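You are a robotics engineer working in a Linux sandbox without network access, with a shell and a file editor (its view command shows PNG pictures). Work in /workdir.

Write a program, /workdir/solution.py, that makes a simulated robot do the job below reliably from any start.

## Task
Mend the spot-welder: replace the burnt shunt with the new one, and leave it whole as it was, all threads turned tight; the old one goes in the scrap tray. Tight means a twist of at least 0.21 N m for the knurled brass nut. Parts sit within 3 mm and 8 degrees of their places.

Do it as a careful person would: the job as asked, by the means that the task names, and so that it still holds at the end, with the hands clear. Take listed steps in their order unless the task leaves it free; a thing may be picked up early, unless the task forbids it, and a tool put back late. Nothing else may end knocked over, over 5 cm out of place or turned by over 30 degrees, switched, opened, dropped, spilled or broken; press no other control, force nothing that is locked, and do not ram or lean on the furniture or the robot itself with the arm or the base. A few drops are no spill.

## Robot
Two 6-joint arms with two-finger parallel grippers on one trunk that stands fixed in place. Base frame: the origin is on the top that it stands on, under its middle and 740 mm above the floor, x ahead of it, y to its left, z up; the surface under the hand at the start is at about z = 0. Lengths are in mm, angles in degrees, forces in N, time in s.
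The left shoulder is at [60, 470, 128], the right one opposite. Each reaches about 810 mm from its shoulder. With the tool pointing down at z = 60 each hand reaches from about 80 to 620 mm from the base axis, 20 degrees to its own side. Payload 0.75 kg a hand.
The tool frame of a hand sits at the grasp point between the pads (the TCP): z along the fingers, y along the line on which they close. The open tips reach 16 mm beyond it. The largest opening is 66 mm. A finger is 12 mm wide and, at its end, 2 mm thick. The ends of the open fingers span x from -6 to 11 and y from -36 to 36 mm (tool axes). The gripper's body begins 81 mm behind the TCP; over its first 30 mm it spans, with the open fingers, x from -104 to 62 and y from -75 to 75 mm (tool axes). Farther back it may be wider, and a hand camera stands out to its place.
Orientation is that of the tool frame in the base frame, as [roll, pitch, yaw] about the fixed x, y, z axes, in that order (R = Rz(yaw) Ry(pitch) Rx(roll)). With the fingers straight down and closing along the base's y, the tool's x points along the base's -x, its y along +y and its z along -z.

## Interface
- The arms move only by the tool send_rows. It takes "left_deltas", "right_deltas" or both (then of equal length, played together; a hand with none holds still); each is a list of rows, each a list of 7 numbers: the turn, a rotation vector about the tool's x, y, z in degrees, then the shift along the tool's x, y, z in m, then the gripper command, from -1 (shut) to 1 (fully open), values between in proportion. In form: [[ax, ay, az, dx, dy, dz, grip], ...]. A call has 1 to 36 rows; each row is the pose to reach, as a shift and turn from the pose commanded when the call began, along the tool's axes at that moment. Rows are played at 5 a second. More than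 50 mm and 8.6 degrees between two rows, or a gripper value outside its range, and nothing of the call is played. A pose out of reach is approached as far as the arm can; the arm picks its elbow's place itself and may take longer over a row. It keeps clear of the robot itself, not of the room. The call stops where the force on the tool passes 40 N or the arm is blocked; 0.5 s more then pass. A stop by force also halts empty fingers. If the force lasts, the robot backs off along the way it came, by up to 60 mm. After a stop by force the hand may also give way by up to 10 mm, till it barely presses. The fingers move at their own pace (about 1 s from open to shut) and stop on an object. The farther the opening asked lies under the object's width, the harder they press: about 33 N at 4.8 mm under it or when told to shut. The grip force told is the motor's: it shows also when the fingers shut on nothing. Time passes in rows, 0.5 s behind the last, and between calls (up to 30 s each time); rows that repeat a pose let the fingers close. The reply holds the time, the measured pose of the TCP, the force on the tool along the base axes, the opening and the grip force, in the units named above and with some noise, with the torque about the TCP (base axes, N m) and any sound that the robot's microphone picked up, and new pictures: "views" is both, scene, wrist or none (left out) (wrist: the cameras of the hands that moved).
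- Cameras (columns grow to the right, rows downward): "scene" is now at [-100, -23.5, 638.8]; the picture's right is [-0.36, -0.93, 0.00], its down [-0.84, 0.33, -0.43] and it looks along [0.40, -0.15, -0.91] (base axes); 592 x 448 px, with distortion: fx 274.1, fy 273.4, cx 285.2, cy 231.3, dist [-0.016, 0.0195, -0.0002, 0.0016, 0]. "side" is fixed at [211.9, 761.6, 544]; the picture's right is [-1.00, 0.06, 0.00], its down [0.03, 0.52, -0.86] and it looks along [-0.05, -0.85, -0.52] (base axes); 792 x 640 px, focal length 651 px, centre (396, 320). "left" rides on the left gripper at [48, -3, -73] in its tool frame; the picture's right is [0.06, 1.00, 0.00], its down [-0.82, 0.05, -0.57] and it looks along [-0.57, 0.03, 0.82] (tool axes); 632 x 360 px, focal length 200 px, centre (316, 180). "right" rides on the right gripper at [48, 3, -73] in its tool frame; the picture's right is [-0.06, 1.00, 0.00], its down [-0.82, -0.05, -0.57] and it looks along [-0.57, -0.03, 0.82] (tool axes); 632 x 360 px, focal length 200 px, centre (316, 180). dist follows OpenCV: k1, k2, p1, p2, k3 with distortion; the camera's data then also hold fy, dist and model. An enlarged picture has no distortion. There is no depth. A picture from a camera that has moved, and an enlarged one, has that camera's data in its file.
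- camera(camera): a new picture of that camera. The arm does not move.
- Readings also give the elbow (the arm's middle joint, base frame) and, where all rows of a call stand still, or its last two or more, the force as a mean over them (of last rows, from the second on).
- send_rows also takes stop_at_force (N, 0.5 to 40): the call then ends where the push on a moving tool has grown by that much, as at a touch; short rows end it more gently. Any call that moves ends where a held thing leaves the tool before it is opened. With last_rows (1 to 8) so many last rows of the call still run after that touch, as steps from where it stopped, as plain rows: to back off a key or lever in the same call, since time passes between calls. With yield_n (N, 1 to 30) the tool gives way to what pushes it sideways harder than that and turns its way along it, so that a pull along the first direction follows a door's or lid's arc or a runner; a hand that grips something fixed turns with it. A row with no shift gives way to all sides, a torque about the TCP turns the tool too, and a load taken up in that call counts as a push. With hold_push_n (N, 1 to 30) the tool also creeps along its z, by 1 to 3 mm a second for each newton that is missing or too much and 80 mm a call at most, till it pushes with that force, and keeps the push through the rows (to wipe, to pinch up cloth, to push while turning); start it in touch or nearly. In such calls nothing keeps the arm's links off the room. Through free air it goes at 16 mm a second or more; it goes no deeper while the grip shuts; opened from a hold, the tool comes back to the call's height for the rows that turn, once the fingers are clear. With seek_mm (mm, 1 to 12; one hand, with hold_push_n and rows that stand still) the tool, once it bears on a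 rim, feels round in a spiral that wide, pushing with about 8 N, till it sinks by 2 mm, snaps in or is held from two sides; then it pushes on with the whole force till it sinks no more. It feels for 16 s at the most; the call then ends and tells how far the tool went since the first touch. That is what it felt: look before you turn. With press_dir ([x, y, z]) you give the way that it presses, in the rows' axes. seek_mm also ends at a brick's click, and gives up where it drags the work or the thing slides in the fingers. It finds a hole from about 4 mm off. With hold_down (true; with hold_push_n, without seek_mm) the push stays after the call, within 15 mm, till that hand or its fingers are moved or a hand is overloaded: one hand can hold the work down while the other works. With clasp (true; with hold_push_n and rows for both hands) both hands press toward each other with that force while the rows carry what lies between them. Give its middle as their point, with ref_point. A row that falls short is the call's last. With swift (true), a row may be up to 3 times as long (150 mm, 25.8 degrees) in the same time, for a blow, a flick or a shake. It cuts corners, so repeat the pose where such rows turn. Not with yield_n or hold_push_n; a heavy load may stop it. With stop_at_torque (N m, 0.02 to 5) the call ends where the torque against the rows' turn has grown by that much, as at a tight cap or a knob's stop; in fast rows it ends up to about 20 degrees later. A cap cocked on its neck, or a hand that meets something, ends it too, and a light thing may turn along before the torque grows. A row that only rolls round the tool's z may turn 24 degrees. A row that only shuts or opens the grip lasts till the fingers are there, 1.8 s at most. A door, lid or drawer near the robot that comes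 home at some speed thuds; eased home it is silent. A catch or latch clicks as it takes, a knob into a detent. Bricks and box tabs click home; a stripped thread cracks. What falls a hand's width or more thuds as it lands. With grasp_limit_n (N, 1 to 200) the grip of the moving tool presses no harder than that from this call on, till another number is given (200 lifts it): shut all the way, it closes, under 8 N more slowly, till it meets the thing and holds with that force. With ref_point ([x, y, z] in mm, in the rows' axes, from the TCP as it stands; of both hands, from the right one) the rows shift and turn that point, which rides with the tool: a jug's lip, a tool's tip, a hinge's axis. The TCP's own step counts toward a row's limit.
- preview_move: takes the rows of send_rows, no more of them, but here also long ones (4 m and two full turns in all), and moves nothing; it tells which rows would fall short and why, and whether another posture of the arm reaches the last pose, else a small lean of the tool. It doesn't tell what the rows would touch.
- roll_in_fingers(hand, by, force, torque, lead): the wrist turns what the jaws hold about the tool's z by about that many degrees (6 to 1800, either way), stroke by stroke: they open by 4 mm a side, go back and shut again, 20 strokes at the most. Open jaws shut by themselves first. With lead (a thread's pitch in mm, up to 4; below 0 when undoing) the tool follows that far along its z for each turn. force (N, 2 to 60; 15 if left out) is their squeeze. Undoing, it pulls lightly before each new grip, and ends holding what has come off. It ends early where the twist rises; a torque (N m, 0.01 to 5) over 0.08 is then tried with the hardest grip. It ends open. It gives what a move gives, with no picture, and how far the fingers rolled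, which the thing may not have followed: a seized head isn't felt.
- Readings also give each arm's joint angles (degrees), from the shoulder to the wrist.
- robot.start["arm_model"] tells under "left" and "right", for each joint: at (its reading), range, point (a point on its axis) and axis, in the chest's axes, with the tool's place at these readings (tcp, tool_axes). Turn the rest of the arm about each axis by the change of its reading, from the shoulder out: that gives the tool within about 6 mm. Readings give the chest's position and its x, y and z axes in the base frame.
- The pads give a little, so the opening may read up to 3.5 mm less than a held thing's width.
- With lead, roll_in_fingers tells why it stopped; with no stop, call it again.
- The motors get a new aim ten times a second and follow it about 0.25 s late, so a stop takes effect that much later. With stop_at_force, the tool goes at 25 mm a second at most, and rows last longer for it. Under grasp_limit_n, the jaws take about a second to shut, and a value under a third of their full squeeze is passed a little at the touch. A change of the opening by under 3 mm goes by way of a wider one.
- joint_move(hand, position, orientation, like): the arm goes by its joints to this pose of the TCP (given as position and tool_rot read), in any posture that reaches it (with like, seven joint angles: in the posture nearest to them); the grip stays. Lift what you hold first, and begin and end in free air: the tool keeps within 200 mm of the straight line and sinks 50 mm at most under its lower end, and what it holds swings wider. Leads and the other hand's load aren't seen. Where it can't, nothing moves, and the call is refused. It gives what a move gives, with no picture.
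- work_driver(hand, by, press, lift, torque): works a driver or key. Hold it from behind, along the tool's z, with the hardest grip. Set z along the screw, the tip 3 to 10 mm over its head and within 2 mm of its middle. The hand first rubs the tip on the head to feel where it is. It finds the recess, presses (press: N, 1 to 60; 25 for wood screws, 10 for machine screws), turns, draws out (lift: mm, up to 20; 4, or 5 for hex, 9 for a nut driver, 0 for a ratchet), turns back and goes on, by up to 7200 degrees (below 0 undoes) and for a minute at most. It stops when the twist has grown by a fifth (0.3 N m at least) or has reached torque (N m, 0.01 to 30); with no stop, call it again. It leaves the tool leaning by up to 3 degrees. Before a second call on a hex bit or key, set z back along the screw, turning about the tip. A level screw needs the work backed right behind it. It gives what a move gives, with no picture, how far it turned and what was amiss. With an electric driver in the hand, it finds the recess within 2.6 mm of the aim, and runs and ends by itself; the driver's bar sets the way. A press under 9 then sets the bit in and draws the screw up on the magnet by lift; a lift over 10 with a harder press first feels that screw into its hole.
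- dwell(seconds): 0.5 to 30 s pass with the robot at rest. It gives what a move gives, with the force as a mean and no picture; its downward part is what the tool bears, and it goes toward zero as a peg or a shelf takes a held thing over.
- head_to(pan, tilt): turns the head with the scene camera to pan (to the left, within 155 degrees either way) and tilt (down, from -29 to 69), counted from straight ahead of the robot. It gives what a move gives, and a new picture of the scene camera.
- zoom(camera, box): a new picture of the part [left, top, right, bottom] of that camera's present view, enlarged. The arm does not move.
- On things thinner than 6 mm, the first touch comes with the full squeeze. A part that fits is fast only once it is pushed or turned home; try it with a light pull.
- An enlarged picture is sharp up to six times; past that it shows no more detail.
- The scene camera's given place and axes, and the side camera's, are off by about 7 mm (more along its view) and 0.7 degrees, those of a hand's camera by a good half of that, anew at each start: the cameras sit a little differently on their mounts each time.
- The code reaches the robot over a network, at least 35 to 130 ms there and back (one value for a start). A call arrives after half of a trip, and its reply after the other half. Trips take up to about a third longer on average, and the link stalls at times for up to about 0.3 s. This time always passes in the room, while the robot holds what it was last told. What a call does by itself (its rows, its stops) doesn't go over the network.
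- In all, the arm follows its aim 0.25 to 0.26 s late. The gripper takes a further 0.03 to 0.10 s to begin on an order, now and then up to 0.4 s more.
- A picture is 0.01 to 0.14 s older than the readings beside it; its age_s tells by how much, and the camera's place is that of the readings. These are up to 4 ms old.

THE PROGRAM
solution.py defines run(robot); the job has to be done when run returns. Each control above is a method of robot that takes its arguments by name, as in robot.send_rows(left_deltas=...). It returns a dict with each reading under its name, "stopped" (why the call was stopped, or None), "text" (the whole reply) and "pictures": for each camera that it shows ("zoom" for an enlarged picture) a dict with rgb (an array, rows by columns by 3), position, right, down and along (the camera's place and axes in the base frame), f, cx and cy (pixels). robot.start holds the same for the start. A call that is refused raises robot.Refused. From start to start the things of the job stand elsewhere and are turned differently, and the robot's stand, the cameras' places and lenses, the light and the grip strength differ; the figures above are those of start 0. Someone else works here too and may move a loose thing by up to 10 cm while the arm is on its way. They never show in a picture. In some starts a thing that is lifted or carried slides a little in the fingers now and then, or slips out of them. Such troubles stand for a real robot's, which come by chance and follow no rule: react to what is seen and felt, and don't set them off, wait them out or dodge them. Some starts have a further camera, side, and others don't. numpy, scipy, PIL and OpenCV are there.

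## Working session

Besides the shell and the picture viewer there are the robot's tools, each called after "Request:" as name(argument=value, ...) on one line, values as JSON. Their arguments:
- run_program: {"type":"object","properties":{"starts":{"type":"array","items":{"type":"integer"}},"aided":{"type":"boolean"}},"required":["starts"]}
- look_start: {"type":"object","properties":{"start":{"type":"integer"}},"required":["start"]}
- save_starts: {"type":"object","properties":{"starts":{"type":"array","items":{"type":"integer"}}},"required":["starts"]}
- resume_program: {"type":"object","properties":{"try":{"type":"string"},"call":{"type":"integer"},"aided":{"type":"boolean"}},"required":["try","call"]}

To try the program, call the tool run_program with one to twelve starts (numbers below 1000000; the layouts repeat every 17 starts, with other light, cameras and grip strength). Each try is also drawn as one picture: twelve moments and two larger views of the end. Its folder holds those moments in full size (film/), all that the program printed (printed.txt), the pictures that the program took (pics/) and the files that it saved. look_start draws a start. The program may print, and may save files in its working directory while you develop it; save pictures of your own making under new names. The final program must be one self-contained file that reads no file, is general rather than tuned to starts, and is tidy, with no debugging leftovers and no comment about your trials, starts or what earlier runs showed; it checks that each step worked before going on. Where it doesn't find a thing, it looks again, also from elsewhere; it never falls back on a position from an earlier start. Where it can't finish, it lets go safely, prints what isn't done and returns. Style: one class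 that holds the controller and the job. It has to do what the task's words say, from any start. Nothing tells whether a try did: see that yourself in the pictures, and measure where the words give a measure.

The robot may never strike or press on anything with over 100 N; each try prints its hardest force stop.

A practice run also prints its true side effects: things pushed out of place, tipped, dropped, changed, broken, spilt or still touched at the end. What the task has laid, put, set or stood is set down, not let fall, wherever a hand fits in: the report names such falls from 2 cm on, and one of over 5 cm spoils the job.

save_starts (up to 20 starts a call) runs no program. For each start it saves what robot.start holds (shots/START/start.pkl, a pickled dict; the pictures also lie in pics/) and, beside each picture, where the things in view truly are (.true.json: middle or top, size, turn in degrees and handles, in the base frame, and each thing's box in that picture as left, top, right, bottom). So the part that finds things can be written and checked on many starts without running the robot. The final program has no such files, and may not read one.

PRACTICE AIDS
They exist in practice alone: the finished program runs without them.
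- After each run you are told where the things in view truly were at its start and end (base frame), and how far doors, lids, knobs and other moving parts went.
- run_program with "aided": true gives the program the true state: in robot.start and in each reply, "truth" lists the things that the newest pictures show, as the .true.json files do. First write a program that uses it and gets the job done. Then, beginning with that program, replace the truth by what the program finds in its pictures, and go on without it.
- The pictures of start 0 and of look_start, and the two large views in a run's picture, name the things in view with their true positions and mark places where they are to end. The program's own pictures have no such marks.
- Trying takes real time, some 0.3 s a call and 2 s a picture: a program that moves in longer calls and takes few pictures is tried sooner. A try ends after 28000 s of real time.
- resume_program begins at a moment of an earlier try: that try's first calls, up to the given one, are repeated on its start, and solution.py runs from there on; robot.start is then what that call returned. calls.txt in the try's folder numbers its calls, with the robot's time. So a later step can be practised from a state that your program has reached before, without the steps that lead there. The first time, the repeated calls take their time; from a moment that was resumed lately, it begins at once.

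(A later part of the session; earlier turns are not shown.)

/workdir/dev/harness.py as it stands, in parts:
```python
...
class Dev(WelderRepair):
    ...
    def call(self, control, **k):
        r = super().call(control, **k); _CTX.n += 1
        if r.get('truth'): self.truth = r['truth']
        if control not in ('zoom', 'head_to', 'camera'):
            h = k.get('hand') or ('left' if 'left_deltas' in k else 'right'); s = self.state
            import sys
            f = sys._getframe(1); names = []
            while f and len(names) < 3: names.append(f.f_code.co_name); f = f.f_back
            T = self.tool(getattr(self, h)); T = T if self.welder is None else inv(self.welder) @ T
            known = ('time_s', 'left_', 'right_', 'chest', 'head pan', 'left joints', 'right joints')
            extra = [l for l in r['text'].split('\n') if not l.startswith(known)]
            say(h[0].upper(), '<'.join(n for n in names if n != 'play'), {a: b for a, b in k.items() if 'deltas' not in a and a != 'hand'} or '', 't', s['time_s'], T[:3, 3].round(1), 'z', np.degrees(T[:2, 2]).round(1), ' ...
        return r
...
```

```bash
cd /workdir && grep -v -E "urge<regrip|set_grip<let_go|set_grip<close_on|settle<regrip|swing<|urge<run  " runs/012_start4/out.txt | sed -e 's/ sd \[.*//' -e 's/ Tz [-0-9.]* w/ w/' -e 's/ q6 [-0-9.]*//' -e 's/  t [0-9.]*//' | cut -c1-170 | awk -F'[][]' '$2>60 && $2<135 || $2>270 && $2<400'
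```

```text
[62] L glide<settle [ -1.1 65.9 106.8] z [-0.2 0.5] F [1.8, -6.2, -0.2] w 41.0 0.0 
[63] L glide<settle [ -1.1 66. 106.6] z [-0.2 0.5] F [1.2, -4.3, -0.3] w 41.0 0.1 
[64] L glide<settle [ -0.4 64.2 106.1] z [ 0. -0.2] F [1.2, -6.4, 0.6] w 41.0 0.1 
[65] L glide<settle [ -0.1 65.1 105.9] z [-0. -0.] F [-0.1, -3.5, 0.5] w 41.0 0.0 
[68] L glide<run [ -0.6 65.1 108.7] z [-0.2 0.1] F [0.0, -0.5, -4.2] w 28.5 33.0 
[68] rise 1.699737615072877
[72] L glide<settle [ 0.1 63.8 107.8] z [-0.1 -0.4] F [1.3, -4.7, 1.4] w 40.3 0.1 
[73] L glide<settle [ -0.2 63.9 107.6] z [ 0.1 -0.3] F [2.2, -4.3, 0.5] w 40.3 0.1 
[74] L glide<settle [ 0. 66.2 107.5] z [0.1 0.3] F [0.9, -0.6, -0.1] w 40.3 0.0 
[75] L glide<settle [ -0.8 66.6 107.7] z [-0.1 0.4] F [-1.7, 1.7, -0.8] w 40.3 0.0 
[76] L glide<settle [ -0.5 64.1 107.5] z [-0.2 -0.3] F [-1.0, 1.7, 0.7] w 40.3 0.1 
[77] L glide<settle [ 0. 65.1 107. ] z [-0. -0.] F [0.0, 2.9, -0.5] w 40.3 0.1 
[80] L glide<run [ -0.5 64.1 111.3] z [-0. 0.3] F [-0.1, 1.0, -3.6] w 28.1 33.3 
[80] rise 2.499884466258294
[81] L glide<slide [ -0.5 63.3 119.7] z [ 0.1 -0.4] F [0.7, -1.6, -2.4] w 28.1 33.5 
[82] fit 14 check_hold share 0.40 36 moved [ 0.74 0.04 -0. 0.22 0.29 0.99]
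[82] fit 15 check_hold share 0.84 79 moved [ 1.49 -0.18 0. 0.32 2.08 -0.73]
[83] L glide<travel [ -0.7 64.6 148. ] z [ 0.1 -0.2] F [-0.8, -0.5, -4.4] w 28.1 33.3 
[85] L glide<set_down [-94.7 160. 61.4] z [0.2 0.1] F [-0.3, -1.3, 2.4] w 28.1 32.7 
[86] fit 16 sight share 0.74 74 moved [ 0.05 -0.17 -0.21 0.12 0.08 0.03]
[86] fit 17 sight share 0.73 75 moved [-0.06 -0.27 -0.16 0.2 0.05 0.01]
[87] fit 18 check_hold share 0.82 77 moved [-0.07 0.07 -0. -0.06 0.12 0.06]
[87] fit 19 check_hold share 0.82 77 moved [ 0.15 0.28 0. -0.18 0.19 0.18]
[88] L glide<settle [-94.8 160.2 30.8] z [ 0.1 -0.3] F [-1.4, -0.4, 2.1] w 28.1 32.9 
[89] L glide<set_down [-92.9 159. 27. ] z [ 0.1 -0.4] F [-0.4, -1.1, 2.8] w 28.1 32.9 
[90] L glide<set_down [-93.1 159.7 22. ] z [0. 0.] F [-0.3, -0.6, 1.7] w 28.1 32.6 
[91] L glide<set_down [-93.3 159.3 20.7] z [0. 0.] F [2.8, 1.3, 12.2] w 28.1 32.8 
[92] L glide<set_down [-93.3 159.5 19.6] z [ 0. -0.4] F [0.9, 4.4, 21.6] w 28.1 33.0 
[94] L glide<run [-94.5 157.4 44. ] z [ 0.1 -1. ] F [0.7, 0.7, -4.1] w 40.3 0.0 
[95] fit 20 look_at share 0.61 77 moved [ 0.03 0.2 0. -0.12 -0.19 1.17]
[95] look True [ 74.42 204.5 0.03]
[97] truth new shunt [318.0, 439.0, 26.0] yaw 50.0 tilt 0 [0.0, 51.0]
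[97] truth pressure collar [163.0, 105.0, 74.0] yaw -90.0 tilt 0 [68.0, 79.0]
[97] truth pressure collar [163.0, -25.0, 74.0] yaw -90.0 tilt 0 [68.0, 79.0]
[97] truth knurled brass nut [72.0, 199.0, 9.0] yaw -106.0 tilt 0 [0.0, 17.0]
[97] truth knurled brass nut [163.0, -25.0, 88.0] yaw -90.0 tilt 0 [79.0, 96.0]
[97] truth burnt shunt [163.0, 40.0, 88.0] yaw -90.0 tilt 0 [62.0, 113.0]
[98] L glide<travel [-95.7 158.6 150.1] z [ 0.5 -0.8] F [1.0, 0.2, -3.4] w 40.3 0.0 
[100] L set_grip<onstud [ -5.2 66.2 147.4] z [0. 0.4] F [0.9, -0.2, 0.7] w 40.3 0.2 
[101] fit 21 sight share 0.83 254 moved [-0.07 -0.04 -0.05 0.1 0.22 -0.13]
[101] fit 22 sight share 0.83 254 moved [-0.01 -0.01 -0.01 0.01 0.05 -0.05]
[102] L glide<settle [ -2.6 65. 101. ] z [0. 0.3] F [-0.5, -1.0, 2.9] w 40.3 0.1 
[103] L glide<settle [ 1.3 66.4 100.5] z [-0.1 0.4] F [0.0, -0.3, -2.1] w 40.3 0.1 
[104] L glide<settle [ 0.2 65.7 101. ] z [-0.2 0.3] F [0.1, 0.8, -3.6] w 40.3 0.1 
[105] fit 23 sight share 0.81 194 moved [ 0.06 0.06 0.09 -0.02 0.01 -0.3 ]
[105] fit 24 sight share 0.80 192 moved [ 0.12 0.02 0. 0.01 0.02 -0.18]
[106] L glide<settle [-1. 64.5 86.2] z [-0.1 0.5] F [0.0, -1.1, 2.5] w 40.3 0.1 
[107] L glide<settle [-1. 65. 84.4] z [ 0. -0.1] F [0.7, -5.6, 1.0] w 40.3 0.0 
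[108] L glide<settle [-1.4 65.5 86.1] z [-0.1 0.2] F [-1.1, 2.2, -3.7] w 40.3 0.0 
[109] L glide<settle [-0.6 65.1 87. ] z [0. 0.2] F [-2.1, 0.8, -2.4] w 40.3 0.1 
[110] close True
[112] truth pressure collar [163.0, 104.0, 74.0] yaw -90.0 tilt 0 [68.0, 79.0]
[113] L glide<slide [ 0.5 65.9 89.9] z [-0.2 0.6] F [0.2, -1.2, -4.1] w 25.8 32.8 
[114] L glide<slide [ 0.5 65.1 96.6] z [-0.1 0.2] F [-0.6, 0.2, -4.1] w 25.8 32.9 
[115] L glide<slide [ 0.7 65.4 104.4] z [ 0.2 -0.5] F [1.1, 0.3, -3.3] w 25.8 33.1 
[116] L glide<slide [ 0.6 64.6 111.2] z [-0.1 0.2] F [-0.1, 0.4, -3.8] w 25.8 32.9 
[117] L glide<slide [ 0.4 65.5 117.9] z [-0.1 0.2] F [-0.6, -0.3, -3.7] w 25.8 32.6 
[118] L glide<slide [ 1. 64.3 121.6] z [-0.1 0.2] F [-0.3, 0.5, -3.7] w 25.8 33.6 
[118] slide True
[119] fit 25 check_hold share 0.83 78 moved [ 0.05 -0.09 0. -0.2 -0.12 0.57]
[119] fit 26 check_hold share 0.83 76 moved [ 0.14 -3.32 -0.01 -0.59 -0.3 2.08]
[121] truth pressure collar [163.0, 104.0, 109.0] yaw -90.0 tilt 0 [103.0, 114.0]
[122] L glide<travel [ 0.9 64.6 149.9] z [-0. 0.2] F [-0.1, -0.7, -3.9] w 25.8 32.9 
[124] L glide<set_down [-90.1 223. 59.8] z [ 0.4 -0.4] F [0.6, -0.2, 2.0] w 25.8 33.0 
[125] fit 27 sight share 0.57 87 moved [0.06 0. 0.12 0.06 0.37 0.09]
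[125] fit 28 sight share 0.60 90 moved [ 0.08 -0.5 0.11 -1.51 0.06 -0.41]
[126] fit 29 check_hold share 0.73 70 moved [-0.14 0.36 -0. -0.04 -0.14 -0.02]
[126] fit 30 check_hold share 0.73 69 moved [-0.26 0.6 -0. -0.15 -0.16 0.11]
[127] L glide<settle [-90.6 224.3 27.9] z [ 0.2 -0.3] F [0.9, -0.3, 2.4] w 25.8 33.0 
[128] L glide<set_down [-90.7 224.4 24. ] z [ 0.2 -0.1] F [-0.3, -1.3, 2.5] w 25.8 33.4 
[129] L glide<set_down [-90.9 224.2 19.6] z [0.2 0.1] F [-1.0, -0.6, 2.9] w 25.8 33.2 
[130] L glide<set_down [-90.8 224.2 19.2] z [0.2 0.1] F [-1.9, 3.9, 21.9] w 25.8 32.7 
[132] L glide<run [-91. 223.7 45.6] z [ 0.2 -1.3] F [1.4, 1.1, -3.6] w 37.6 0.1 
[133] fit 31 look_at share 0.54 68 moved [ 0.15 -0.22 -0. -0.49 0.13 1.22]
[133] look True [ 72.72 269.74 1.78]
[271] truth burnt shunt [164.0, 41.0, 130.0] yaw -90.0 tilt 0 [104.0, 156.0]
[273] R glide<set_down [ 41.4 -350.1 99.5] z [-19.1 1.7] F [0.7, -0.2, -0.8] w 30.0 33.2 
[274] fit 67 sight share 0.95 41 moved [-0.07 -0.06 0.33 0.42 0.21 -0.06]
[274] fit 68 sight share 0.95 42 moved [-0.43 -0.66 0.01 0.31 -0.76 -0.42]
[275] fit 69 check_hold share 1.00 106 moved [-0.01 0.1 -0. 0.13 -0.03 -0.03]
[275] fit 70 check_hold share 1.00 106 moved [-0.01 0.13 0. 0.14 -0.03 -0.02]
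[276] R glide<settle [ 44.4 -354.8 65.3] z [-18.7 0.1] F [2.0, 0.4, -0.5] w 30.0 33.4 
[277] R glide<set_down [ 43.1 -355. 61. ] z [-18.6 0. ] F [1.4, 0.5, -0.5] w 30.0 33.0 
[278] R glide<set_down [ 43.9 -354.7 58. ] z [-18.7 -0. ] F [-0.8, -0.7, 7.9] w 30.0 32.7 
[279] R glide<set_down [ 43.9 -354.8 57.9] z [-18.7 0.1] F [3.3, -1.4, 19.5] w 30.0 32.9 
[281] R glide<travel [ 42.8 -353.7 147.2] z [-18.6 0.9] F [-0.3, 0.5, -2.7] w 41.8 0.0 
[284] truth burnt shunt [202.0, -313.0, 30.0] yaw 0.0 tilt 0 [4.0, 55.0]
[289] L set_grip<pick [150.2 399. 149.7] z [-0.8 -1.1] F [-0.5, 0.5, -0.2] w 65.0 0.1 
[290] L glide<pick [150.6 398.7 93.5] z [-1.1 -0.5] F [1.6, 1.2, 2.9] w 65.0 0.2 
[291] fit 71 sight share 0.03 1 moved [ 0.04 -0. -0. -0. -0.02 0.02]
[291] fit 72 sight share 0.56 19 moved [ 0.27 -0.08 0.01 -0.08 -1.39 1.59]
[292] fit 73 look_at share 0.86 266 moved [-0.63 -0.25 -0.51 -0.35 -0.36 0.92]
[292] look True
[293] L glide<settle [155.8 398. 49.1] z [-0.1 -0.6] F [0.8, 0.8, 2.0] w 65.0 0.1 
[294] fit 74 look_at share 0.86 227 moved [ 0.03 -0.08 -0.01 -0.03 0.49 -0.36]
[294] look True
[295] L glide<settle [157.1 398. 30.9] z [ 0.1 -0.6] F [1.1, -1.1, 2.0] w 65.0 0.1 
[296] close True
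[297] L glide<pick [154.2 397.9 41.6] z [ 0. -0.8] F [0.3, -0.7, -7.7] w 49.8 33.0 
[298] fit 75 check_hold share 0.90 176 moved [ 0.14 0.09 0.06 -0.26 0.36 -0.53]
[298] fit 76 check_hold share 0.91 178 moved [ 0.17 0.1 0.06 -0.25 0.36 -0.56]
[300] truth new shunt [315.0, 439.0, 37.0] yaw 49.0 tilt 0 [11.0, 63.0]
[301] L glide<travel [153.1 398.3 149. ] z [-0.1 -0.8] F [0.3, 0.0, -7.9] w 49.8 33.0 
[304] fit 77 sight share 0.85 269 moved [-0.09 0.04 -0.05 -0.01 0.05 0.04]
[304] fit 78 sight share 0.86 359 moved [-0.02 -0.03 -0.01 -0.04 0.08 -0.1 ]
[305] L glide<settle [ 3.3 2.7 124. ] z [0.7 1.5] F [-0.3, -0.4, -0.8] w 49.8 33.3 
[306] L glide<settle [ -0.4 -0.3 124. ] z [-0.1 0.7] F [2.2, -4.3, -3.9] w 49.8 32.8 
[307] L glide<settle [ -0.3 0.3 130.5] z [-0.1 -0. ] F [0.1, -5.9, -5.7] w 49.8 33.1 
[309] fit 79 sight share 0.87 285 moved [ 0.07 0.01 0.06 -0.45 0.22 -0.14]
[309] fit 80 sight share 0.87 363 moved [-0.01 -0.13 -0.02 -0.07 0.08 -0.12]
[310] fit 81 check_hold share 0.95 186 moved [-0.01 0.07 -0.01 -0.02 0.01 0. ]
[310] fit 82 check_hold share 0.95 186 moved [-0.01 0.07 -0.01 -0.02 0.01 0. ]
[311] L glide<settle [ 0.7 1.8 125.4] z [ 0. -0.1] F [0.8, -1.0, -1.1] w 49.8 32.7 
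[312] L glide<settle [ -0.6 1.9 123. ] z [-0.1 0.4] F [-0.8, 7.4, -4.3] w 49.8 32.5 
[313] L glide<settle [ -0.7 0.5 125. ] z [0.1 0.3] F [0.1, 1.4, -6.1] w 49.8 33.0 
[314] L glide<settle [ -0. -0.7 124.1] z [ 0.2 -0.2] F [2.2, -9.6, -2.4] w 49.8 32.8 
[315] L glide<settle [ 0.1 0.6 124.4] z [0.2 0.1] F [1.0, -3.3, -5.8] w 49.8 32.8 
[316] L glide<settle [ 0.3 0. 126.1] z [0.1 0. ] F [-1.0, 2.0, -6.0] w 49.8 32.5 
[317] L glide<slip_on [ 0.6 -0.7 118.6] z [ 0.2 -0.5] F [-0.7, -0.8, 0.0] w 49.8 32.8 
[317] slip_on True
[319] truth new shunt [163.0, 40.0, 114.0] yaw 90.0 tilt 1 [87.0, 140.0]
[320] L glide<slide [ 0.6 -0.4 110.6] z [0.1 0. ] F [0.0, 0.7, -1.1] w 49.8 33.1 
[321] L glide<slide [ 0.5 -0.3 103.9] z [0.1 0. ] F [0.1, -1.1, -0.6] w 49.8 32.7 
[322] L glide<slide [ 0.4 0.3 97.7] z [ 0.1 -0. ] F [-0.2, -0.3, -0.9] w 49.8 32.2 
[323] L glide<slide [ 0.7 0.1 92.4] z [ 0.1 -0.3] F [1.5, -3.3, 6.6] w 49.8 33.1 
[323] slide True
[326] truth new shunt [163.0, 40.0, 88.0] yaw 90.0 tilt 0 [62.0, 113.0]
[327] L glide<travel [ 1.2 -1.7 148.9] z [ 0.5 -1. ] F [0.5, 0.0, -3.0] w 61.6 0.0 
[329] L set_grip<pick [-92.4 224.2 153.6] z [ 0.4 -1. ] F [0.6, -3.3, 0.4] w 41.4 0.1 
[330] L glide<pick [-93.3 225. 87.6] z [ 0.2 -0.6] F [-0.5, -0.9, 2.5] w 41.4 0.1 
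[331] fit 83 sight share 0.65 102 moved [ 0.05 -0.07 -0.09 0.23 0.02 0.11]
[331] fit 84 sight share 0.65 101 moved [-0.11 -0.19 0.28 1.5 -0.21 0.15]
[332] fit 85 look_at share 0.82 102 moved [ 0.01 0.22 0. 0.22 0.38 -0.57]
[332] look True
[333] L glide<settle [-92.1 225. 37.3] z [0.1 0.1] F [-0.1, 0.7, 1.7] w 41.4 0.0 
[334] fit 86 look_at share 0.72 91 moved [-0.04 0.09 0. -0.18 0.09 0.41]
[334] look True
[335] L glide<settle [-91.4 223.3 20.7] z [ 0.1 -0. ] F [-0.6, -0.6, 2.9] w 41.4 0.1 
[336] L glide<settle [-92.1 225.3 19.3] z [0.1 0.3] F [1.8, -2.4, 1.7] w 41.4 0.1 
[337] L glide<settle [-92.7 224.2 21.4] z [ 0. -0.2] F [-0.8, -0.6, -3.9] w 41.4 0.0 
[338] close True
[339] L glide<pick [-92.7 224.2 37.8] z [ 0. -0.3] F [-0.3, 1.0, -4.9] w 25.8 33.0 
[340] fit 87 check_hold share 0.70 69 moved [-0.03 0.64 0. 0.25 -0.58 -0.18]
[340] fit 88 check_hold share 0.73 72 moved [ 0.05 0.88 0.01 0.23 -0.61 -0.2 ]
[342] truth pressure collar [71.0, 264.0, 22.0] yaw -90.0 tilt 0 [17.0, 28.0]
[343] L glide<travel [-93.4 225.4 149.4] z [ 0. -0.6] F [2.5, -0.7, -3.0] w 25.8 33.3 
[346] fit 89 sight share 0.85 243 moved [-0.09 -0.01 -0.04 -0.08 -0.13 0.16]
[346] fit 90 sight share 0.82 298 moved [ 0. 0.05 0.01 -0.09 0.03 0.09]
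[347] L glide<settle [ -0.7 64.9 119.9] z [-0.2 0.6] F [-0.4, -1.1, 2.2] w 25.8 33.0 
[348] L glide<settle [ -0.7 64.8 119.3] z [-0.2 0.5] F [1.2, -5.2, -0.7] w 25.8 32.7 
[349] L glide<settle [ -0.6 65.3 120.9] z [-0. 0.1] F [1.4, -7.0, -1.5] w 25.8 33.3 
[351] fit 91 sight share 0.85 221 moved [ 0.16 0.03 0.05 0.14 0.09 -0.24]
[351] fit 92 sight share 0.83 271 moved [ 0.18 0.01 0.01 -0.01 0.26 -0.33]
[352] fit 93 check_hold share 0.86 83 moved [-0.11 -0.16 0. -0.15 -0.09 0.44]
[352] fit 94 check_hold share 0.87 84 moved [-0.28 -0.21 0. -0.2 -0.11 0.53]
[353] L glide<settle [ -0.5 64.4 115.4] z [-0. -0.2] F [-0.2, -0.7, 1.2] w 25.8 33.0 
[354] L glide<settle [ -0.4 64.8 114.4] z [-0. -0.1] F [-0.7, 0.5, 0.5] w 25.8 33.4 
[355] L glide<slip_on [ -0.7 64.7 107.8] z [-0. -0.2] F [0.3, -1.9, 2.3] w 25.8 32.8 
[355] slip_on True
[357] truth pressure collar [163.0, 105.0, 92.0] yaw -90.0 tilt 0 [87.0, 98.0]
[358] L glide<slide [ -0.6 65.3 100.3] z [-0.2 0.3] F [0.3, -0.5, 2.1] w 25.8 32.5 
[359] L glide<slide [-0.8 64. 93.2] z [-0.1 -0. ] F [1.0, 0.0, 3.2] w 25.8 32.6 
[360] L glide<slide [-1. 64.2 89.2] z [-0.1 -0.2] F [-1.1, -1.9, 10.7] w 25.8 32.6 
[361] L glide<slide [-0.9 64.2 89.1] z [-0. -0.3] F [0.0, -0.8, 12.3] w 25.8 33.0 
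[362] L glide<slide [-0.9 64.3 89.1] z [ 0.1 -0.5] F [-1.4, -0.6, 14.7] w 25.8 33.4 
[363] L glide<slide [-0.9 64.2 89.1] z [-0. -0.2] F [-3.5, 8.1, 12.0] w 25.8 32.8 
[364] L glide<slide [-0.8 64.2 89.1] z [-0. -0.2] F [-2.3, 2.5, 18.2] w 25.8 33.0 
[365] L glide<slide [-0.8 64.2 89. ] z [-0. -0.3] F [-2.5, 4.5, 19.5] w 25.8 33.0 
[366] L glide<slide [-0.8 64.2 89. ] z [-0. -0.3] F [-2.0, 3.8, 23.3] w 25.8 33.4 
[367] L glide<slide [-0.8 64.2 88.5] z [-0. -0.2] F [-3.1, 6.6, 22.6] w 25.8 32.9 
[367] slide True
[370] truth new shunt [163.0, 39.0, 88.0] yaw 90.0 tilt 0 [62.0, 113.0]
[371] L glide<travel [ -1.3 66. 146.9] z [-0. 0.7] F [-0.1, -0.2, -4.5] w 37.2 0.2  stops so far: 1, the hardest at 40 N
[373] L set_grip<pick [-88.9 157.9 149.9] z [ 0.4 -0.1] F [0.8, -3.9, 1.0] w 44.5 0.1  stops so far: 1, the hardest at 40 N
[374] L glide<pick [-89.7 159.4 86. ] z [0.3 0. ] F [0.8, -0.7, 1.4] w 44.5 0.1  stops so far: 1, the hardest at 40 N
[375] fit 95 sight share 0.68 134 moved [-0. 0.14 0.08 0.2 0.04 -0.06]
[375] fit 96 sight share 0.68 134 moved [ 0.38 -0.06 0.45 1.4 0.28 -1.1 ]
[376] fit 97 look_at share 0.84 106 moved [ 0.1 -0.04 -0. -0.22 -0.06 1.16]
[376] look True
[377] L glide<settle [-90. 158.7 40.6] z [ 0.4 -0.1] F [0.4, -0.6, 2.0] w 44.5 0.0  stops so far: 1, the hardest at 40 N
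[378] L glide<settle [-93.1 158.6 39. ] z [0. 0.] F [1.0, -1.6, 2.8] w 44.5 0.1  stops so far: 1, the hardest at 40 N
[379] fit 98 look_at share 0.74 94 moved [-0.22 -0.26 0. 0.45 0.08 -0.61]
[379] look True
[380] L glide<settle [-90.9 160. 22. ] z [-0.1 -0.1] F [-0.4, -0.6, 1.7] w 44.5 0.1  stops so far: 1, the hardest at 40 N
[381] L glide<settle [-90.9 160.2 19.8] z [-0.1 0.3] F [0.4, 4.4, 0.3] w 44.5 0.0  stops so far: 1, the hardest at 40 N
[382] L glide<settle [-91.1 158. 22.8] z [ 0.2 -0.3] F [0.8, 0.3, -3.3] w 44.5 0.1  stops so far: 1, the hardest at 40 N
[383] L glide<settle [-91.3 158.5 21.3] z [-0.2 -0.1] F [-1.3, -1.9, 2.6] w 44.5 0.0  stops so far: 1, the hardest at 40 N
[384] L glide<settle [-90. 159.5 20.5] z [0.1 0.2] F [1.1, -2.1, 1.8] w 44.5 0.0  stops so far: 1, the hardest at 40 N
[385] L glide<settle [-91.3 159.1 21.3] z [ 0.2 -0.1] F [1.0, -5.3, -1.9] w 44.5 0.2  stops so far: 1, the hardest at 40 N
[386] close True
[387] L glide<pick [-91.3 160.1 36.1] z [ 0.1 -0.1] F [-0.6, 0.5, -4.1] w 28.1 33.5  stops so far: 1, the hardest at 40 N
[388] fit 99 check_hold share 0.77 72 moved [ 0.38 -0.5 -0. -0.16 -0.47 -0.13]
[388] fit 100 check_hold share 0.82 76 moved [-0.15 -0.93 0.03 0.08 -0.68 -0.39]
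[390] truth knurled brass nut [72.0, 200.0, 23.0] yaw -106.0 tilt 0 [14.0, 32.0]
[391] L glide<travel [-91.2 160.8 149.4] z [ 0.2 -0. ] F [1.2, 0.0, -3.9] w 28.1 33.0  stops so far: 1, the hardest at 40 N
[394] fit 101 sight share 0.84 244 moved [-0.13 -0.01 0.03 0.04 0.12 0.28]
[394] fit 102 sight share 0.82 304 moved [ 0.02 0.02 0.01 -0.09 0.06 0.11]
[395] L glide<settle [ 0.8 64.7 122.3] z [-0.4 0.3] F [-0.5, -1.0, 1.6] w 28.1 33.4  stops so far: 1, the hardest at 40 N
[397] fit 103 sight share 0.85 220 moved [0.05 0. 0. 0.18 0.08 0.02]
[397] fit 104 sight share 0.82 278 moved [ 0.03 0. 0.01 -0.03 0.05 0.03]
[398] fit 105 check_hold share 0.72 66 moved [ 0.09 0.37 0. 0.05 -0.13 -0.42]
[398] fit 106 check_hold share 0.68 63 moved [ 0.79 0.81 0.01 0.05 0.03 -0.52]
[399] L glide<settle [ 0.9 65.5 116.7] z [-0.2 -0.1] F [0.4, -1.5, 1.4] w 28.1 33.0  stops so far: 1, the hardest at 40 N
```

```bash
cd /workdir && sed -i "s/'head pan', 'left joints'/'head pan', 'stops so far', 'left joints'/" dev/harness.py; cat > tmp/lg.sh <<'EOF'
#!/bin/bash
# lg.sh RUN FROM TO [exclude-regex]
cat /workdir/runs/$1*/out.txt | awk -F'[][]' -v a=$2 -v b=$3 '$2>=a && $2<=b' | grep -v -E "${4:-NOTHING}" | sed -e 's/ sd \[.*//' -e 's/stops so far.*N//' -e 's/  t [0-9.]*//' | cut -c1-${W:-200}
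EOF
chmod +x tmp/lg.sh; W=400 tmp/lg.sh 012 368 368; W=330 tmp/lg.sh 012 399 530 "urge<regrip|set_grip<let_go|settle<regrip|swing<" | head -60; echo; W=330 tmp/lg.sh 012 560 668 "urge<regrip|set_grip<let_go|settle<regrip|swing<|glide<settle|fit"
```

```text
[368] L set_grip<let_go [-0.5 63.9 84.4] z [-0.1 -0. ] F [-0.7, -0.9, 0.5] Tz 0.09 w 29.6 0.3 q6 76.3 stopped in row 2 (left hand): the force on the tool passed its limit at 40 N (the readings are from after the stop); the commanded pose is now the measured one  (the readings are from after the stop); the commanded pose is now the measured one
[399] L glide<settle [ 0.9 65.5 116.7] z [-0.2 -0.1] F [0.4, -1.5, 1.4] Tz 0.04 w 28.1 33.0 q6 76.0  
[400] L glide<settle [ -0.3 65.4 117.3] z [0.2 0.3] F [-1.5, 5.7, -1.7] Tz 0.02 w 28.1 33.2 q6 75.9  
[401] L glide<settle [ -0.2 64.9 117.4] z [-0. 0.1] F [-2.3, 5.9, -1.4] Tz 0.05 w 28.1 33.0 q6 75.9  
[402] L glide<slip_on [ 0.1 63.9 112.6] z [-0.1 0. ] F [1.0, 0.7, 11.8] Tz -0.09 w 28.1 33.2 q6 75.9  
[403] L glide<settle [ -0.6 65.4 118.1] z [-0.2 0.2] F [0.3, 0.1, -4.2] Tz 0.03 w 28.1 32.6 q6 75.8  
[404] L glide<settle [ 0.1 64.3 122.7] z [-0. 0.1] F [0.7, 0.2, -4.4] Tz -0.06 w 28.1 33.4 q6 75.9  
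[406] fit 107 sight share 0.85 224 moved [ 0. -0.03 0.01 -0.18 -0.14 -0.24]
[406] fit 108 sight share 0.82 278 moved [ 0.08 0.01 0.01 -0.03 0.07 -0.15]
[407] fit 109 check_hold share 0.74 68 moved [ 0.23 0.19 0. -0. 0.05 -0.03]
[407] fit 110 check_hold share 0.74 68 moved [ 0.7 0.53 0.01 -0.06 0.16 -0.02]
[408] L glide<settle [ 0.5 64.5 117.3] z [ 0.1 -0.4] F [1.5, 0.6, 1.5] Tz -0.04 w 28.1 32.9 q6 76.1  
[409] L glide<settle [ -0.5 65.5 115.6] z [0.1 0.2] F [-0.4, 4.7, -1.8] Tz -0.07 w 28.1 33.4 q6 76.3  
[410] L glide<settle [ -0.5 65.5 116.5] z [-0.1 0.2] F [-0.7, -0.1, -3.2] Tz -0.05 w 28.1 32.9 q6 76.3  
[411] L glide<settle [ 0.5 65.6 117.5] z [-0.1 0.2] F [0.1, -0.5, -4.0] Tz 0.03 w 28.1 33.1 q6 76.3  
[412] L glide<settle [ 0.8 64.3 117.7] z [-0. -0.1] F [2.4, -6.7, -0.8] Tz 0.06 w 28.1 33.1 q6 76.3  
[413] L glide<settle [ -0.1 64.7 117.5] z [-0. -0.2] F [1.6, -7.3, 0.1] Tz -0.02 w 28.1 33.2 q6 76.3  
[414] L glide<slip_on [ -0.1 64.5 110.3] z [-0. -0.1] F [0.7, 0.7, 1.8] Tz 0.02 w 28.1 33.0 q6 76.3  
[414] slip_on True
[416] truth knurled brass nut [163.0, 105.0, 96.0] yaw -105.0 tilt 0 [88.0, 105.0]
[417] L urge<run [ -0.9 65.3 107.4] z [-0.2 0.3] F [-1.0, 4.3, 4.3] Tz 0.04 w 28.1 33.1 q6 -161.5  
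[419] truth knurled brass nut [163.0, 105.0, 94.0] yaw 17.0 tilt 0 [86.0, 103.0]
[420] nut z 85.50626862384625
[422] L glide<settle [ -0. 63.6 107. ] z [ 0. -0.2] F [1.2, -3.0, 0.4] Tz -0.03 w 40.3 0.0 q6 161.5  
[423] L glide<settle [ -0. 66.2 105.5] z [-0.1 0.3] F [1.8, -6.7, 0.4] Tz 0.14 w 40.3 0.1 q6 161.4  
[424] L glide<settle [ -0.3 65.5 105.7] z [-0.1 -0. ] F [-0.8, 0.4, -2.6] Tz 0.08 w 40.3 0.2 q6 160.8  
[425] L set_grip<close_on [ -0.4 65.3 105.8] z [-0.1 -0. ] F [0.8, -1.3, 0.4] Tz 0.0 w 28.9 32.5 q6 160.7  
[426] L urge<run {'stop_at_torque': 0.25} t 573.1 [ -0.8 65.3 104.7] z [-0.1 -0.1] F [0.5, 0.1, 0.7] Tz 0.07 w 28.9 33.5 q6 -162.5  
[427] truth knurled brass nut [163.0, 105.0, 93.0] yaw 52.0 tilt 0 [85.0, 102.0]
[428] nut z 84.41616570181208
[430] L glide<settle [ -0.6 66. 105.2] z [-0.1 0.1] F [-2.2, 5.1, 0.1] Tz -0.02 w 40.7 0.0 q6 161.9  
[431] L glide<settle [ -0.5 65.2 105.1] z [ 0. -0.1] F [-2.2, 4.6, -0.1] Tz 0.08 w 40.7 0.0 q6 161.9  
[432] L set_grip<close_on [ -0.7 64.3 105.1] z [ 0. -0.3] F [-0.8, -0.5, 1.1] Tz 0.04 w 28.9 32.5 q6 161.9  
[433] L urge<run {'stop_at_torque': 0.25} t 585.4 [ -0.2 64.8 104.4] z [-0.3 -0.2] F [-0.6, 1.6, 4.3] Tz 0.07 w 28.9 33.1 q6 -161.8  
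[434] truth knurled brass nut [163.0, 105.0, 92.0] yaw 88.0 tilt 0 [84.0, 101.0]
[435] nut z 83.70568506055533
[437] L set_grip<close_on [ -0.7 63.5 104.2] z [-0.1 -0.6] F [1.0, -3.6, 1.2] Tz 0.04 w 28.9 33.0 q6 161.5  
[438] L urge<run {'stop_at_torque': 0.25} t 595.9 [ 0.2 64. 103.1] z [-0.3 -0.6] F [-0.8, 0.6, -0.3] Tz 0.09 w 28.9 33.1 q6 -162.0  
[439] truth knurled brass nut [163.0, 105.0, 91.0] yaw 125.0 tilt 0 [82.0, 99.0]
[440] nut z 82.59667685395294
[442] L glide<settle [ -0.3 65.6 103.2] z [0.1 0. ] F [-0.9, 5.7, -0.8] Tz -0.05 w 41.0 0.0 q6 161.7  
[443] L set_grip<close_on [ -0.6 65.6 103.3] z [0.1 0. ] F [0.3, 1.8, 0.0] Tz -0.07 w 28.5 33.5 q6 161.7  
[444] L urge<run {'stop_at_torque': 0.25} t 607.3 [ -1.1 65.8 102.3] z [-0.1 0.2] F [-0.2, 2.8, 4.4] Tz 0.11 w 28.5 33.2 q6 -161.6  
[445] truth knurled brass nut [163.0, 105.0, 90.0] yaw 164.0 tilt 0 [81.0, 98.0]
[446] nut z 81.59274162754268
[448] L glide<settle [ 0. 65.8 102.5] z [-0.1 0. ] F [-2.1, 5.6, -1.3] Tz 0.02 w 40.3 0.1 q6 161.6  
[449] L set_grip<close_on [ -0.3 66.1 102.6] z [-0.2 0.1] F [-0.3, 0.2, 1.8] Tz 0.03 w 28.5 32.7 q6 161.6  
[450] L urge<run {'stop_at_torque': 0.25} t 622.6 [ -0.2 64.5 102.4] z [-0.1 -0.5] F [0.5, -1.8, -0.3] Tz 0.07 w 28.5 32.7 q6 0.2  
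[451] L urge<run {'stop_at_torque': 0.25} t 630.5 [ -1.1 65.8 101.7] z [-0.4 0.1] F [-1.1, 1.1, 4.9] Tz 0.12 w 28.5 33.4 q6 -162.1  
[452] truth knurled brass nut [163.0, 105.0, 89.0] yaw -160.0 tilt 0 [80.0, 97.0]
[453] nut z 80.6927851162231
[455] L set_grip<close_on [ -0.7 65.1 101.3] z [-0.1 -0.2] F [0.6, -2.3, 1.4] Tz 0.0 w 28.9 33.2 q6 161.4  
[456] L urge<run {'stop_at_torque': 0.25} t 644.9 [ -0.5 65.2 101.1] z [-0.1 -0.4] F [-0.2, 0.5, -0.2] Tz 0.11 w 28.9 32.9 q6 0.0  
[457] L urge<run {'stop_at_torque': 0.25} t 652.7 [ -0.8 65.4 100.6] z [-0.3 -0.2] F [0.5, 0.6, 3.4] Tz 0.09 w 28.9 32.8 q6 -162.1  
[458] truth knurled brass nut [163.0, 105.0, 88.0] yaw -124.0 tilt 0 [79.0, 96.0]
[459] nut z 79.98122592807569
[461] L set_grip<close_on [ -0.5 64.6 100.5] z [-0.1 -0.5] F [1.9, -3.2, 1.7] Tz 0.01 w 28.9 33.3 q6 161.6  
[462] L urge<run {'stop_at_torque': 0.25} t 664.9 [ -0.4 64.9 100.5] z [-0. -0.5] F [0.4, 0.4, 0.6] Tz -0.36 w 28.1 33.0 q6 103.0 stopped in row 15 (left hand): the torque grew by the amount asked; the commanded pose is now the measured one  stopped in row 15 (left hand): the torque grew by the amount asked; the commanded pose i
[463] truth pressure collar [163.0, 104.0, 73.0] yaw -90.0 tilt 0 [68.0, 79.0]
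[463] truth knurled brass nut [163.0, 105.0, 87.0] yaw -168.0 tilt 0 [79.0, 96.0]
[464] L urge<run [ -0.4 64.9 100.5] z [-0.1 -0.6] F [-0.7, 2.9, -0.8] Tz 0.23 w 28.1 32.9 q6 103.1  

[574] R glide<slip_on [ -1.8 -62.7 114.3] z [-0. 0.4] F [0.4, 4.0, 5.6] Tz 0.08 w 28.5 33.3 q6 80.4  
[589] R glide<slip_on [ -2.2 -64.1 114.3] z [0.2 0.3] F [1.2, 4.1, 10.4] Tz 0.0 w 28.5 32.9 q6 80.4  
[603] R glide<slip_on [ -1.2 -64.9 111.4] z [-0.2 0. ] F [0.2, -1.7, 0.9] Tz 0.03 w 28.5 33.1 q6 79.9  
[603] slip_on True
[605] truth knurled brass nut [163.0, -25.0, 98.0] yaw 130.0 tilt 0 [89.0, 106.0]
[606] R urge<run [ -0.5 -64.3 108.3] z [0.1 0.3] F [0.7, -1.0, 2.2] Tz 0.13 w 28.5 32.8 q6 161.1  
[608] truth knurled brass nut [163.0, -25.0, 95.0] yaw 49.0 tilt 0 [86.0, 103.0]
[609] nut z 85.94272492511779
[612] R set_grip<close_on [ -0.2 -64.6 107.8] z [-0.1 0.3] F [0.5, 1.1, 3.0] Tz 0.06 w 28.1 32.7 q6 -161.9  
[613] R urge<run {'stop_at_torque': 0.25} t 817.6 [ -0.8 -63.9 106.8] z [0.1 0.6] F [0.3, -0.8, 2.0] Tz 0.03 w 28.1 33.1 q6 161.3  
[614] truth knurled brass nut [163.0, -25.0, 94.0] yaw 85.0 tilt 0 [85.0, 102.0]
[615] nut z 84.95606942725642
[618] R set_grip<close_on [ -0.3 -64.8 106.7] z [0. 0.3] F [-0.9, -3.6, -0.6] Tz -0.02 w 28.9 33.0 q6 -162.0  
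[619] R urge<run {'stop_at_torque': 0.25} t 829.2 [ -1. -64.1 105.7] z [-0. 0.5] F [-0.7, -5.5, 0.8] Tz 0.11 w 28.5 33.1 q6 161.2  
[620] truth knurled brass nut [163.0, -25.0, 93.0] yaw 120.0 tilt 0 [84.0, 101.0]
[621] nut z 83.9431621010037
[624] R set_grip<close_on [ -0.5 -65.5 105.6] z [-0.2 0.1] F [0.8, 0.9, 2.6] Tz 0.01 w 28.9 33.2 q6 -161.9  
[625] R urge<run {'stop_at_torque': 0.25} t 840.6 [ -0.6 -64.7 104.5] z [-0. 0.4] F [0.0, 0.2, 3.4] Tz 0.09 w 28.9 33.0 q6 161.3  
[626] truth knurled brass nut [163.0, -25.0, 91.0] yaw 157.0 tilt 0 [83.0, 100.0]
[627] nut z 82.87081246840594
[630] R set_grip<close_on [ -0.4 -65.3 104.4] z [-0.2 0.3] F [-0.9, -3.4, -0.1] Tz -0.03 w 28.9 32.8 q6 -162.0  
[631] R urge<run {'stop_at_torque': 0.25} t 852.1 [ -0.7 -64.7 103.5] z [-0. 0.5] F [0.6, 0.8, 2.4] Tz 0.09 w 28.9 33.5 q6 161.1  
[632] truth knurled brass nut [163.0, -25.0, 90.0] yaw -166.0 tilt 0 [82.0, 99.0]
[633] nut z 81.9705651897838
[635] R set_grip<close_on [ 0.4 -64.4 103.3] z [0.1 0.6] F [0.2, 0.3, 0.1] Tz -0.1 w 28.1 33.3 q6 -161.6  
[636] R urge<run {'stop_at_torque': 0.25} t 867.4 [ -0.9 -67.3 103.1] z [-0.2 -0.3] F [-1.0, -2.9, 1.7] Tz 0.12 w 28.1 33.0 q6 -0.3  
[637] R urge<run {'stop_at_torque': 0.25} t 875.4 [ -1. -63.2 102.4] z [0.1 0.9] F [1.1, 2.5, 1.9] Tz 0.14 w 28.1 33.4 q6 161.8  
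[638] truth knurled brass nut [163.0, -25.0, 89.0] yaw -129.0 tilt 0 [81.0, 98.0]
[639] nut z 81.06424978433718
[643] R set_grip<close_on [ -0.2 -64.2 102.2] z [0.1 0.2] F [-1.7, -3.6, 0.4] Tz -0.01 w 28.1 33.1 q6 -161.6  
[644] R urge<run {'stop_at_torque': 0.25} t 893.1 [ -0.8 -66.9 102.2] z [-0.4 -0.5] F [-2.4, -8.4, 2.2] Tz 0.15 w 28.1 33.0 q6 -0.1  
[645] R urge<run {'stop_at_torque': 0.25} t 901.1 [ -1.1 -63.5 101.1] z [0.2 0.3] F [-0.8, -1.2, 2.2] Tz 0.06 w 28.1 32.8 q6 162.0  
[646] truth knurled brass nut [163.0, -25.0, 88.0] yaw -94.0 tilt 0 [80.0, 97.0]
[647] nut z 80.02219730524291
[653] R set_grip<close_on [ -0.3 -64.9 101. ] z [-0.1 -0.1] F [-1.1, -1.6, 0.1] Tz -0.02 w 28.9 33.3 q6 -162.1  
[654] R urge<run {'stop_at_torque': 0.25} t 920.5 [ -0.6 -66.1 100.8] z [-0.3 -0.3] F [0.9, 2.8, 5.0] Tz 0.14 w 28.9 33.5 q6 -0.7  
[655] R urge<run {'stop_at_torque': 0.25} t 924.6 [ -0.2 -64.9 101. ] z [-0.1 -0. ] F [0.0, 1.9, 0.9] Tz -0.33 w 28.1 33.3 q6 50.8 stopped in row 13 (right hand): the torque grew by the amount asked; the commanded pose is now the measured one  stopped in row 13 (right hand): the torque grew by the amount asked; the commanded pos
[656] truth pressure collar [163.0, -24.0, 73.0] yaw -90.0 tilt 0 [68.0, 79.0]
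[656] truth knurled brass nut [163.0, -25.0, 87.0] yaw 76.0 tilt 0 [79.0, 96.0]
[657] R urge<run [ -0.2 -64.9 101. ] z [-0. -0.] F [1.4, 1.8, 2.3] Tz 0.19 w 28.1 33.0 q6 50.6  
[658] R urge<run [ -0.2 -64.9 101. ] z [-0.1 -0. ] F [0.9, 1.5, 2.5] Tz 0.51 w 28.1 33.1 q6 50.9  
[659] R urge<run [ -0.2 -65. 101. ] z [-0.1 -0. ] F [1.7, 2.6, 2.4] Tz 0.58 w 28.1 33.0 q6 51.7  
[660] R urge<run [ -0.3 -65. 101. ] z [-0. -0.1] F [1.2, 2.2, 2.4] Tz 0.59 w 28.1 33.2 q6 52.5  
[661] R urge<run [ -0.5 -65.1 101. ] z [-0.1 -0. ] F [1.2, 1.8, 2.8] Tz 0.67 w 28.5 33.3 q6 53.7  
[662] R urge<run [ -0.7 -65.2 101. ] z [ 0. -0.1] F [0.4, 0.5, 1.2] Tz 0.68 w 28.5 33.0 q6 54.7  
[663] truth knurled brass nut [163.0, -25.0, 87.0] yaw 75.0 tilt 0 [79.0, 96.0]
[665] R glide<travel [ -1.1 -65.6 145.7] z [-0.3 -0.3] F [-1.0, -0.7, -3.0] Tz -0.08 w 40.3 0.0 q6 54.7  
```

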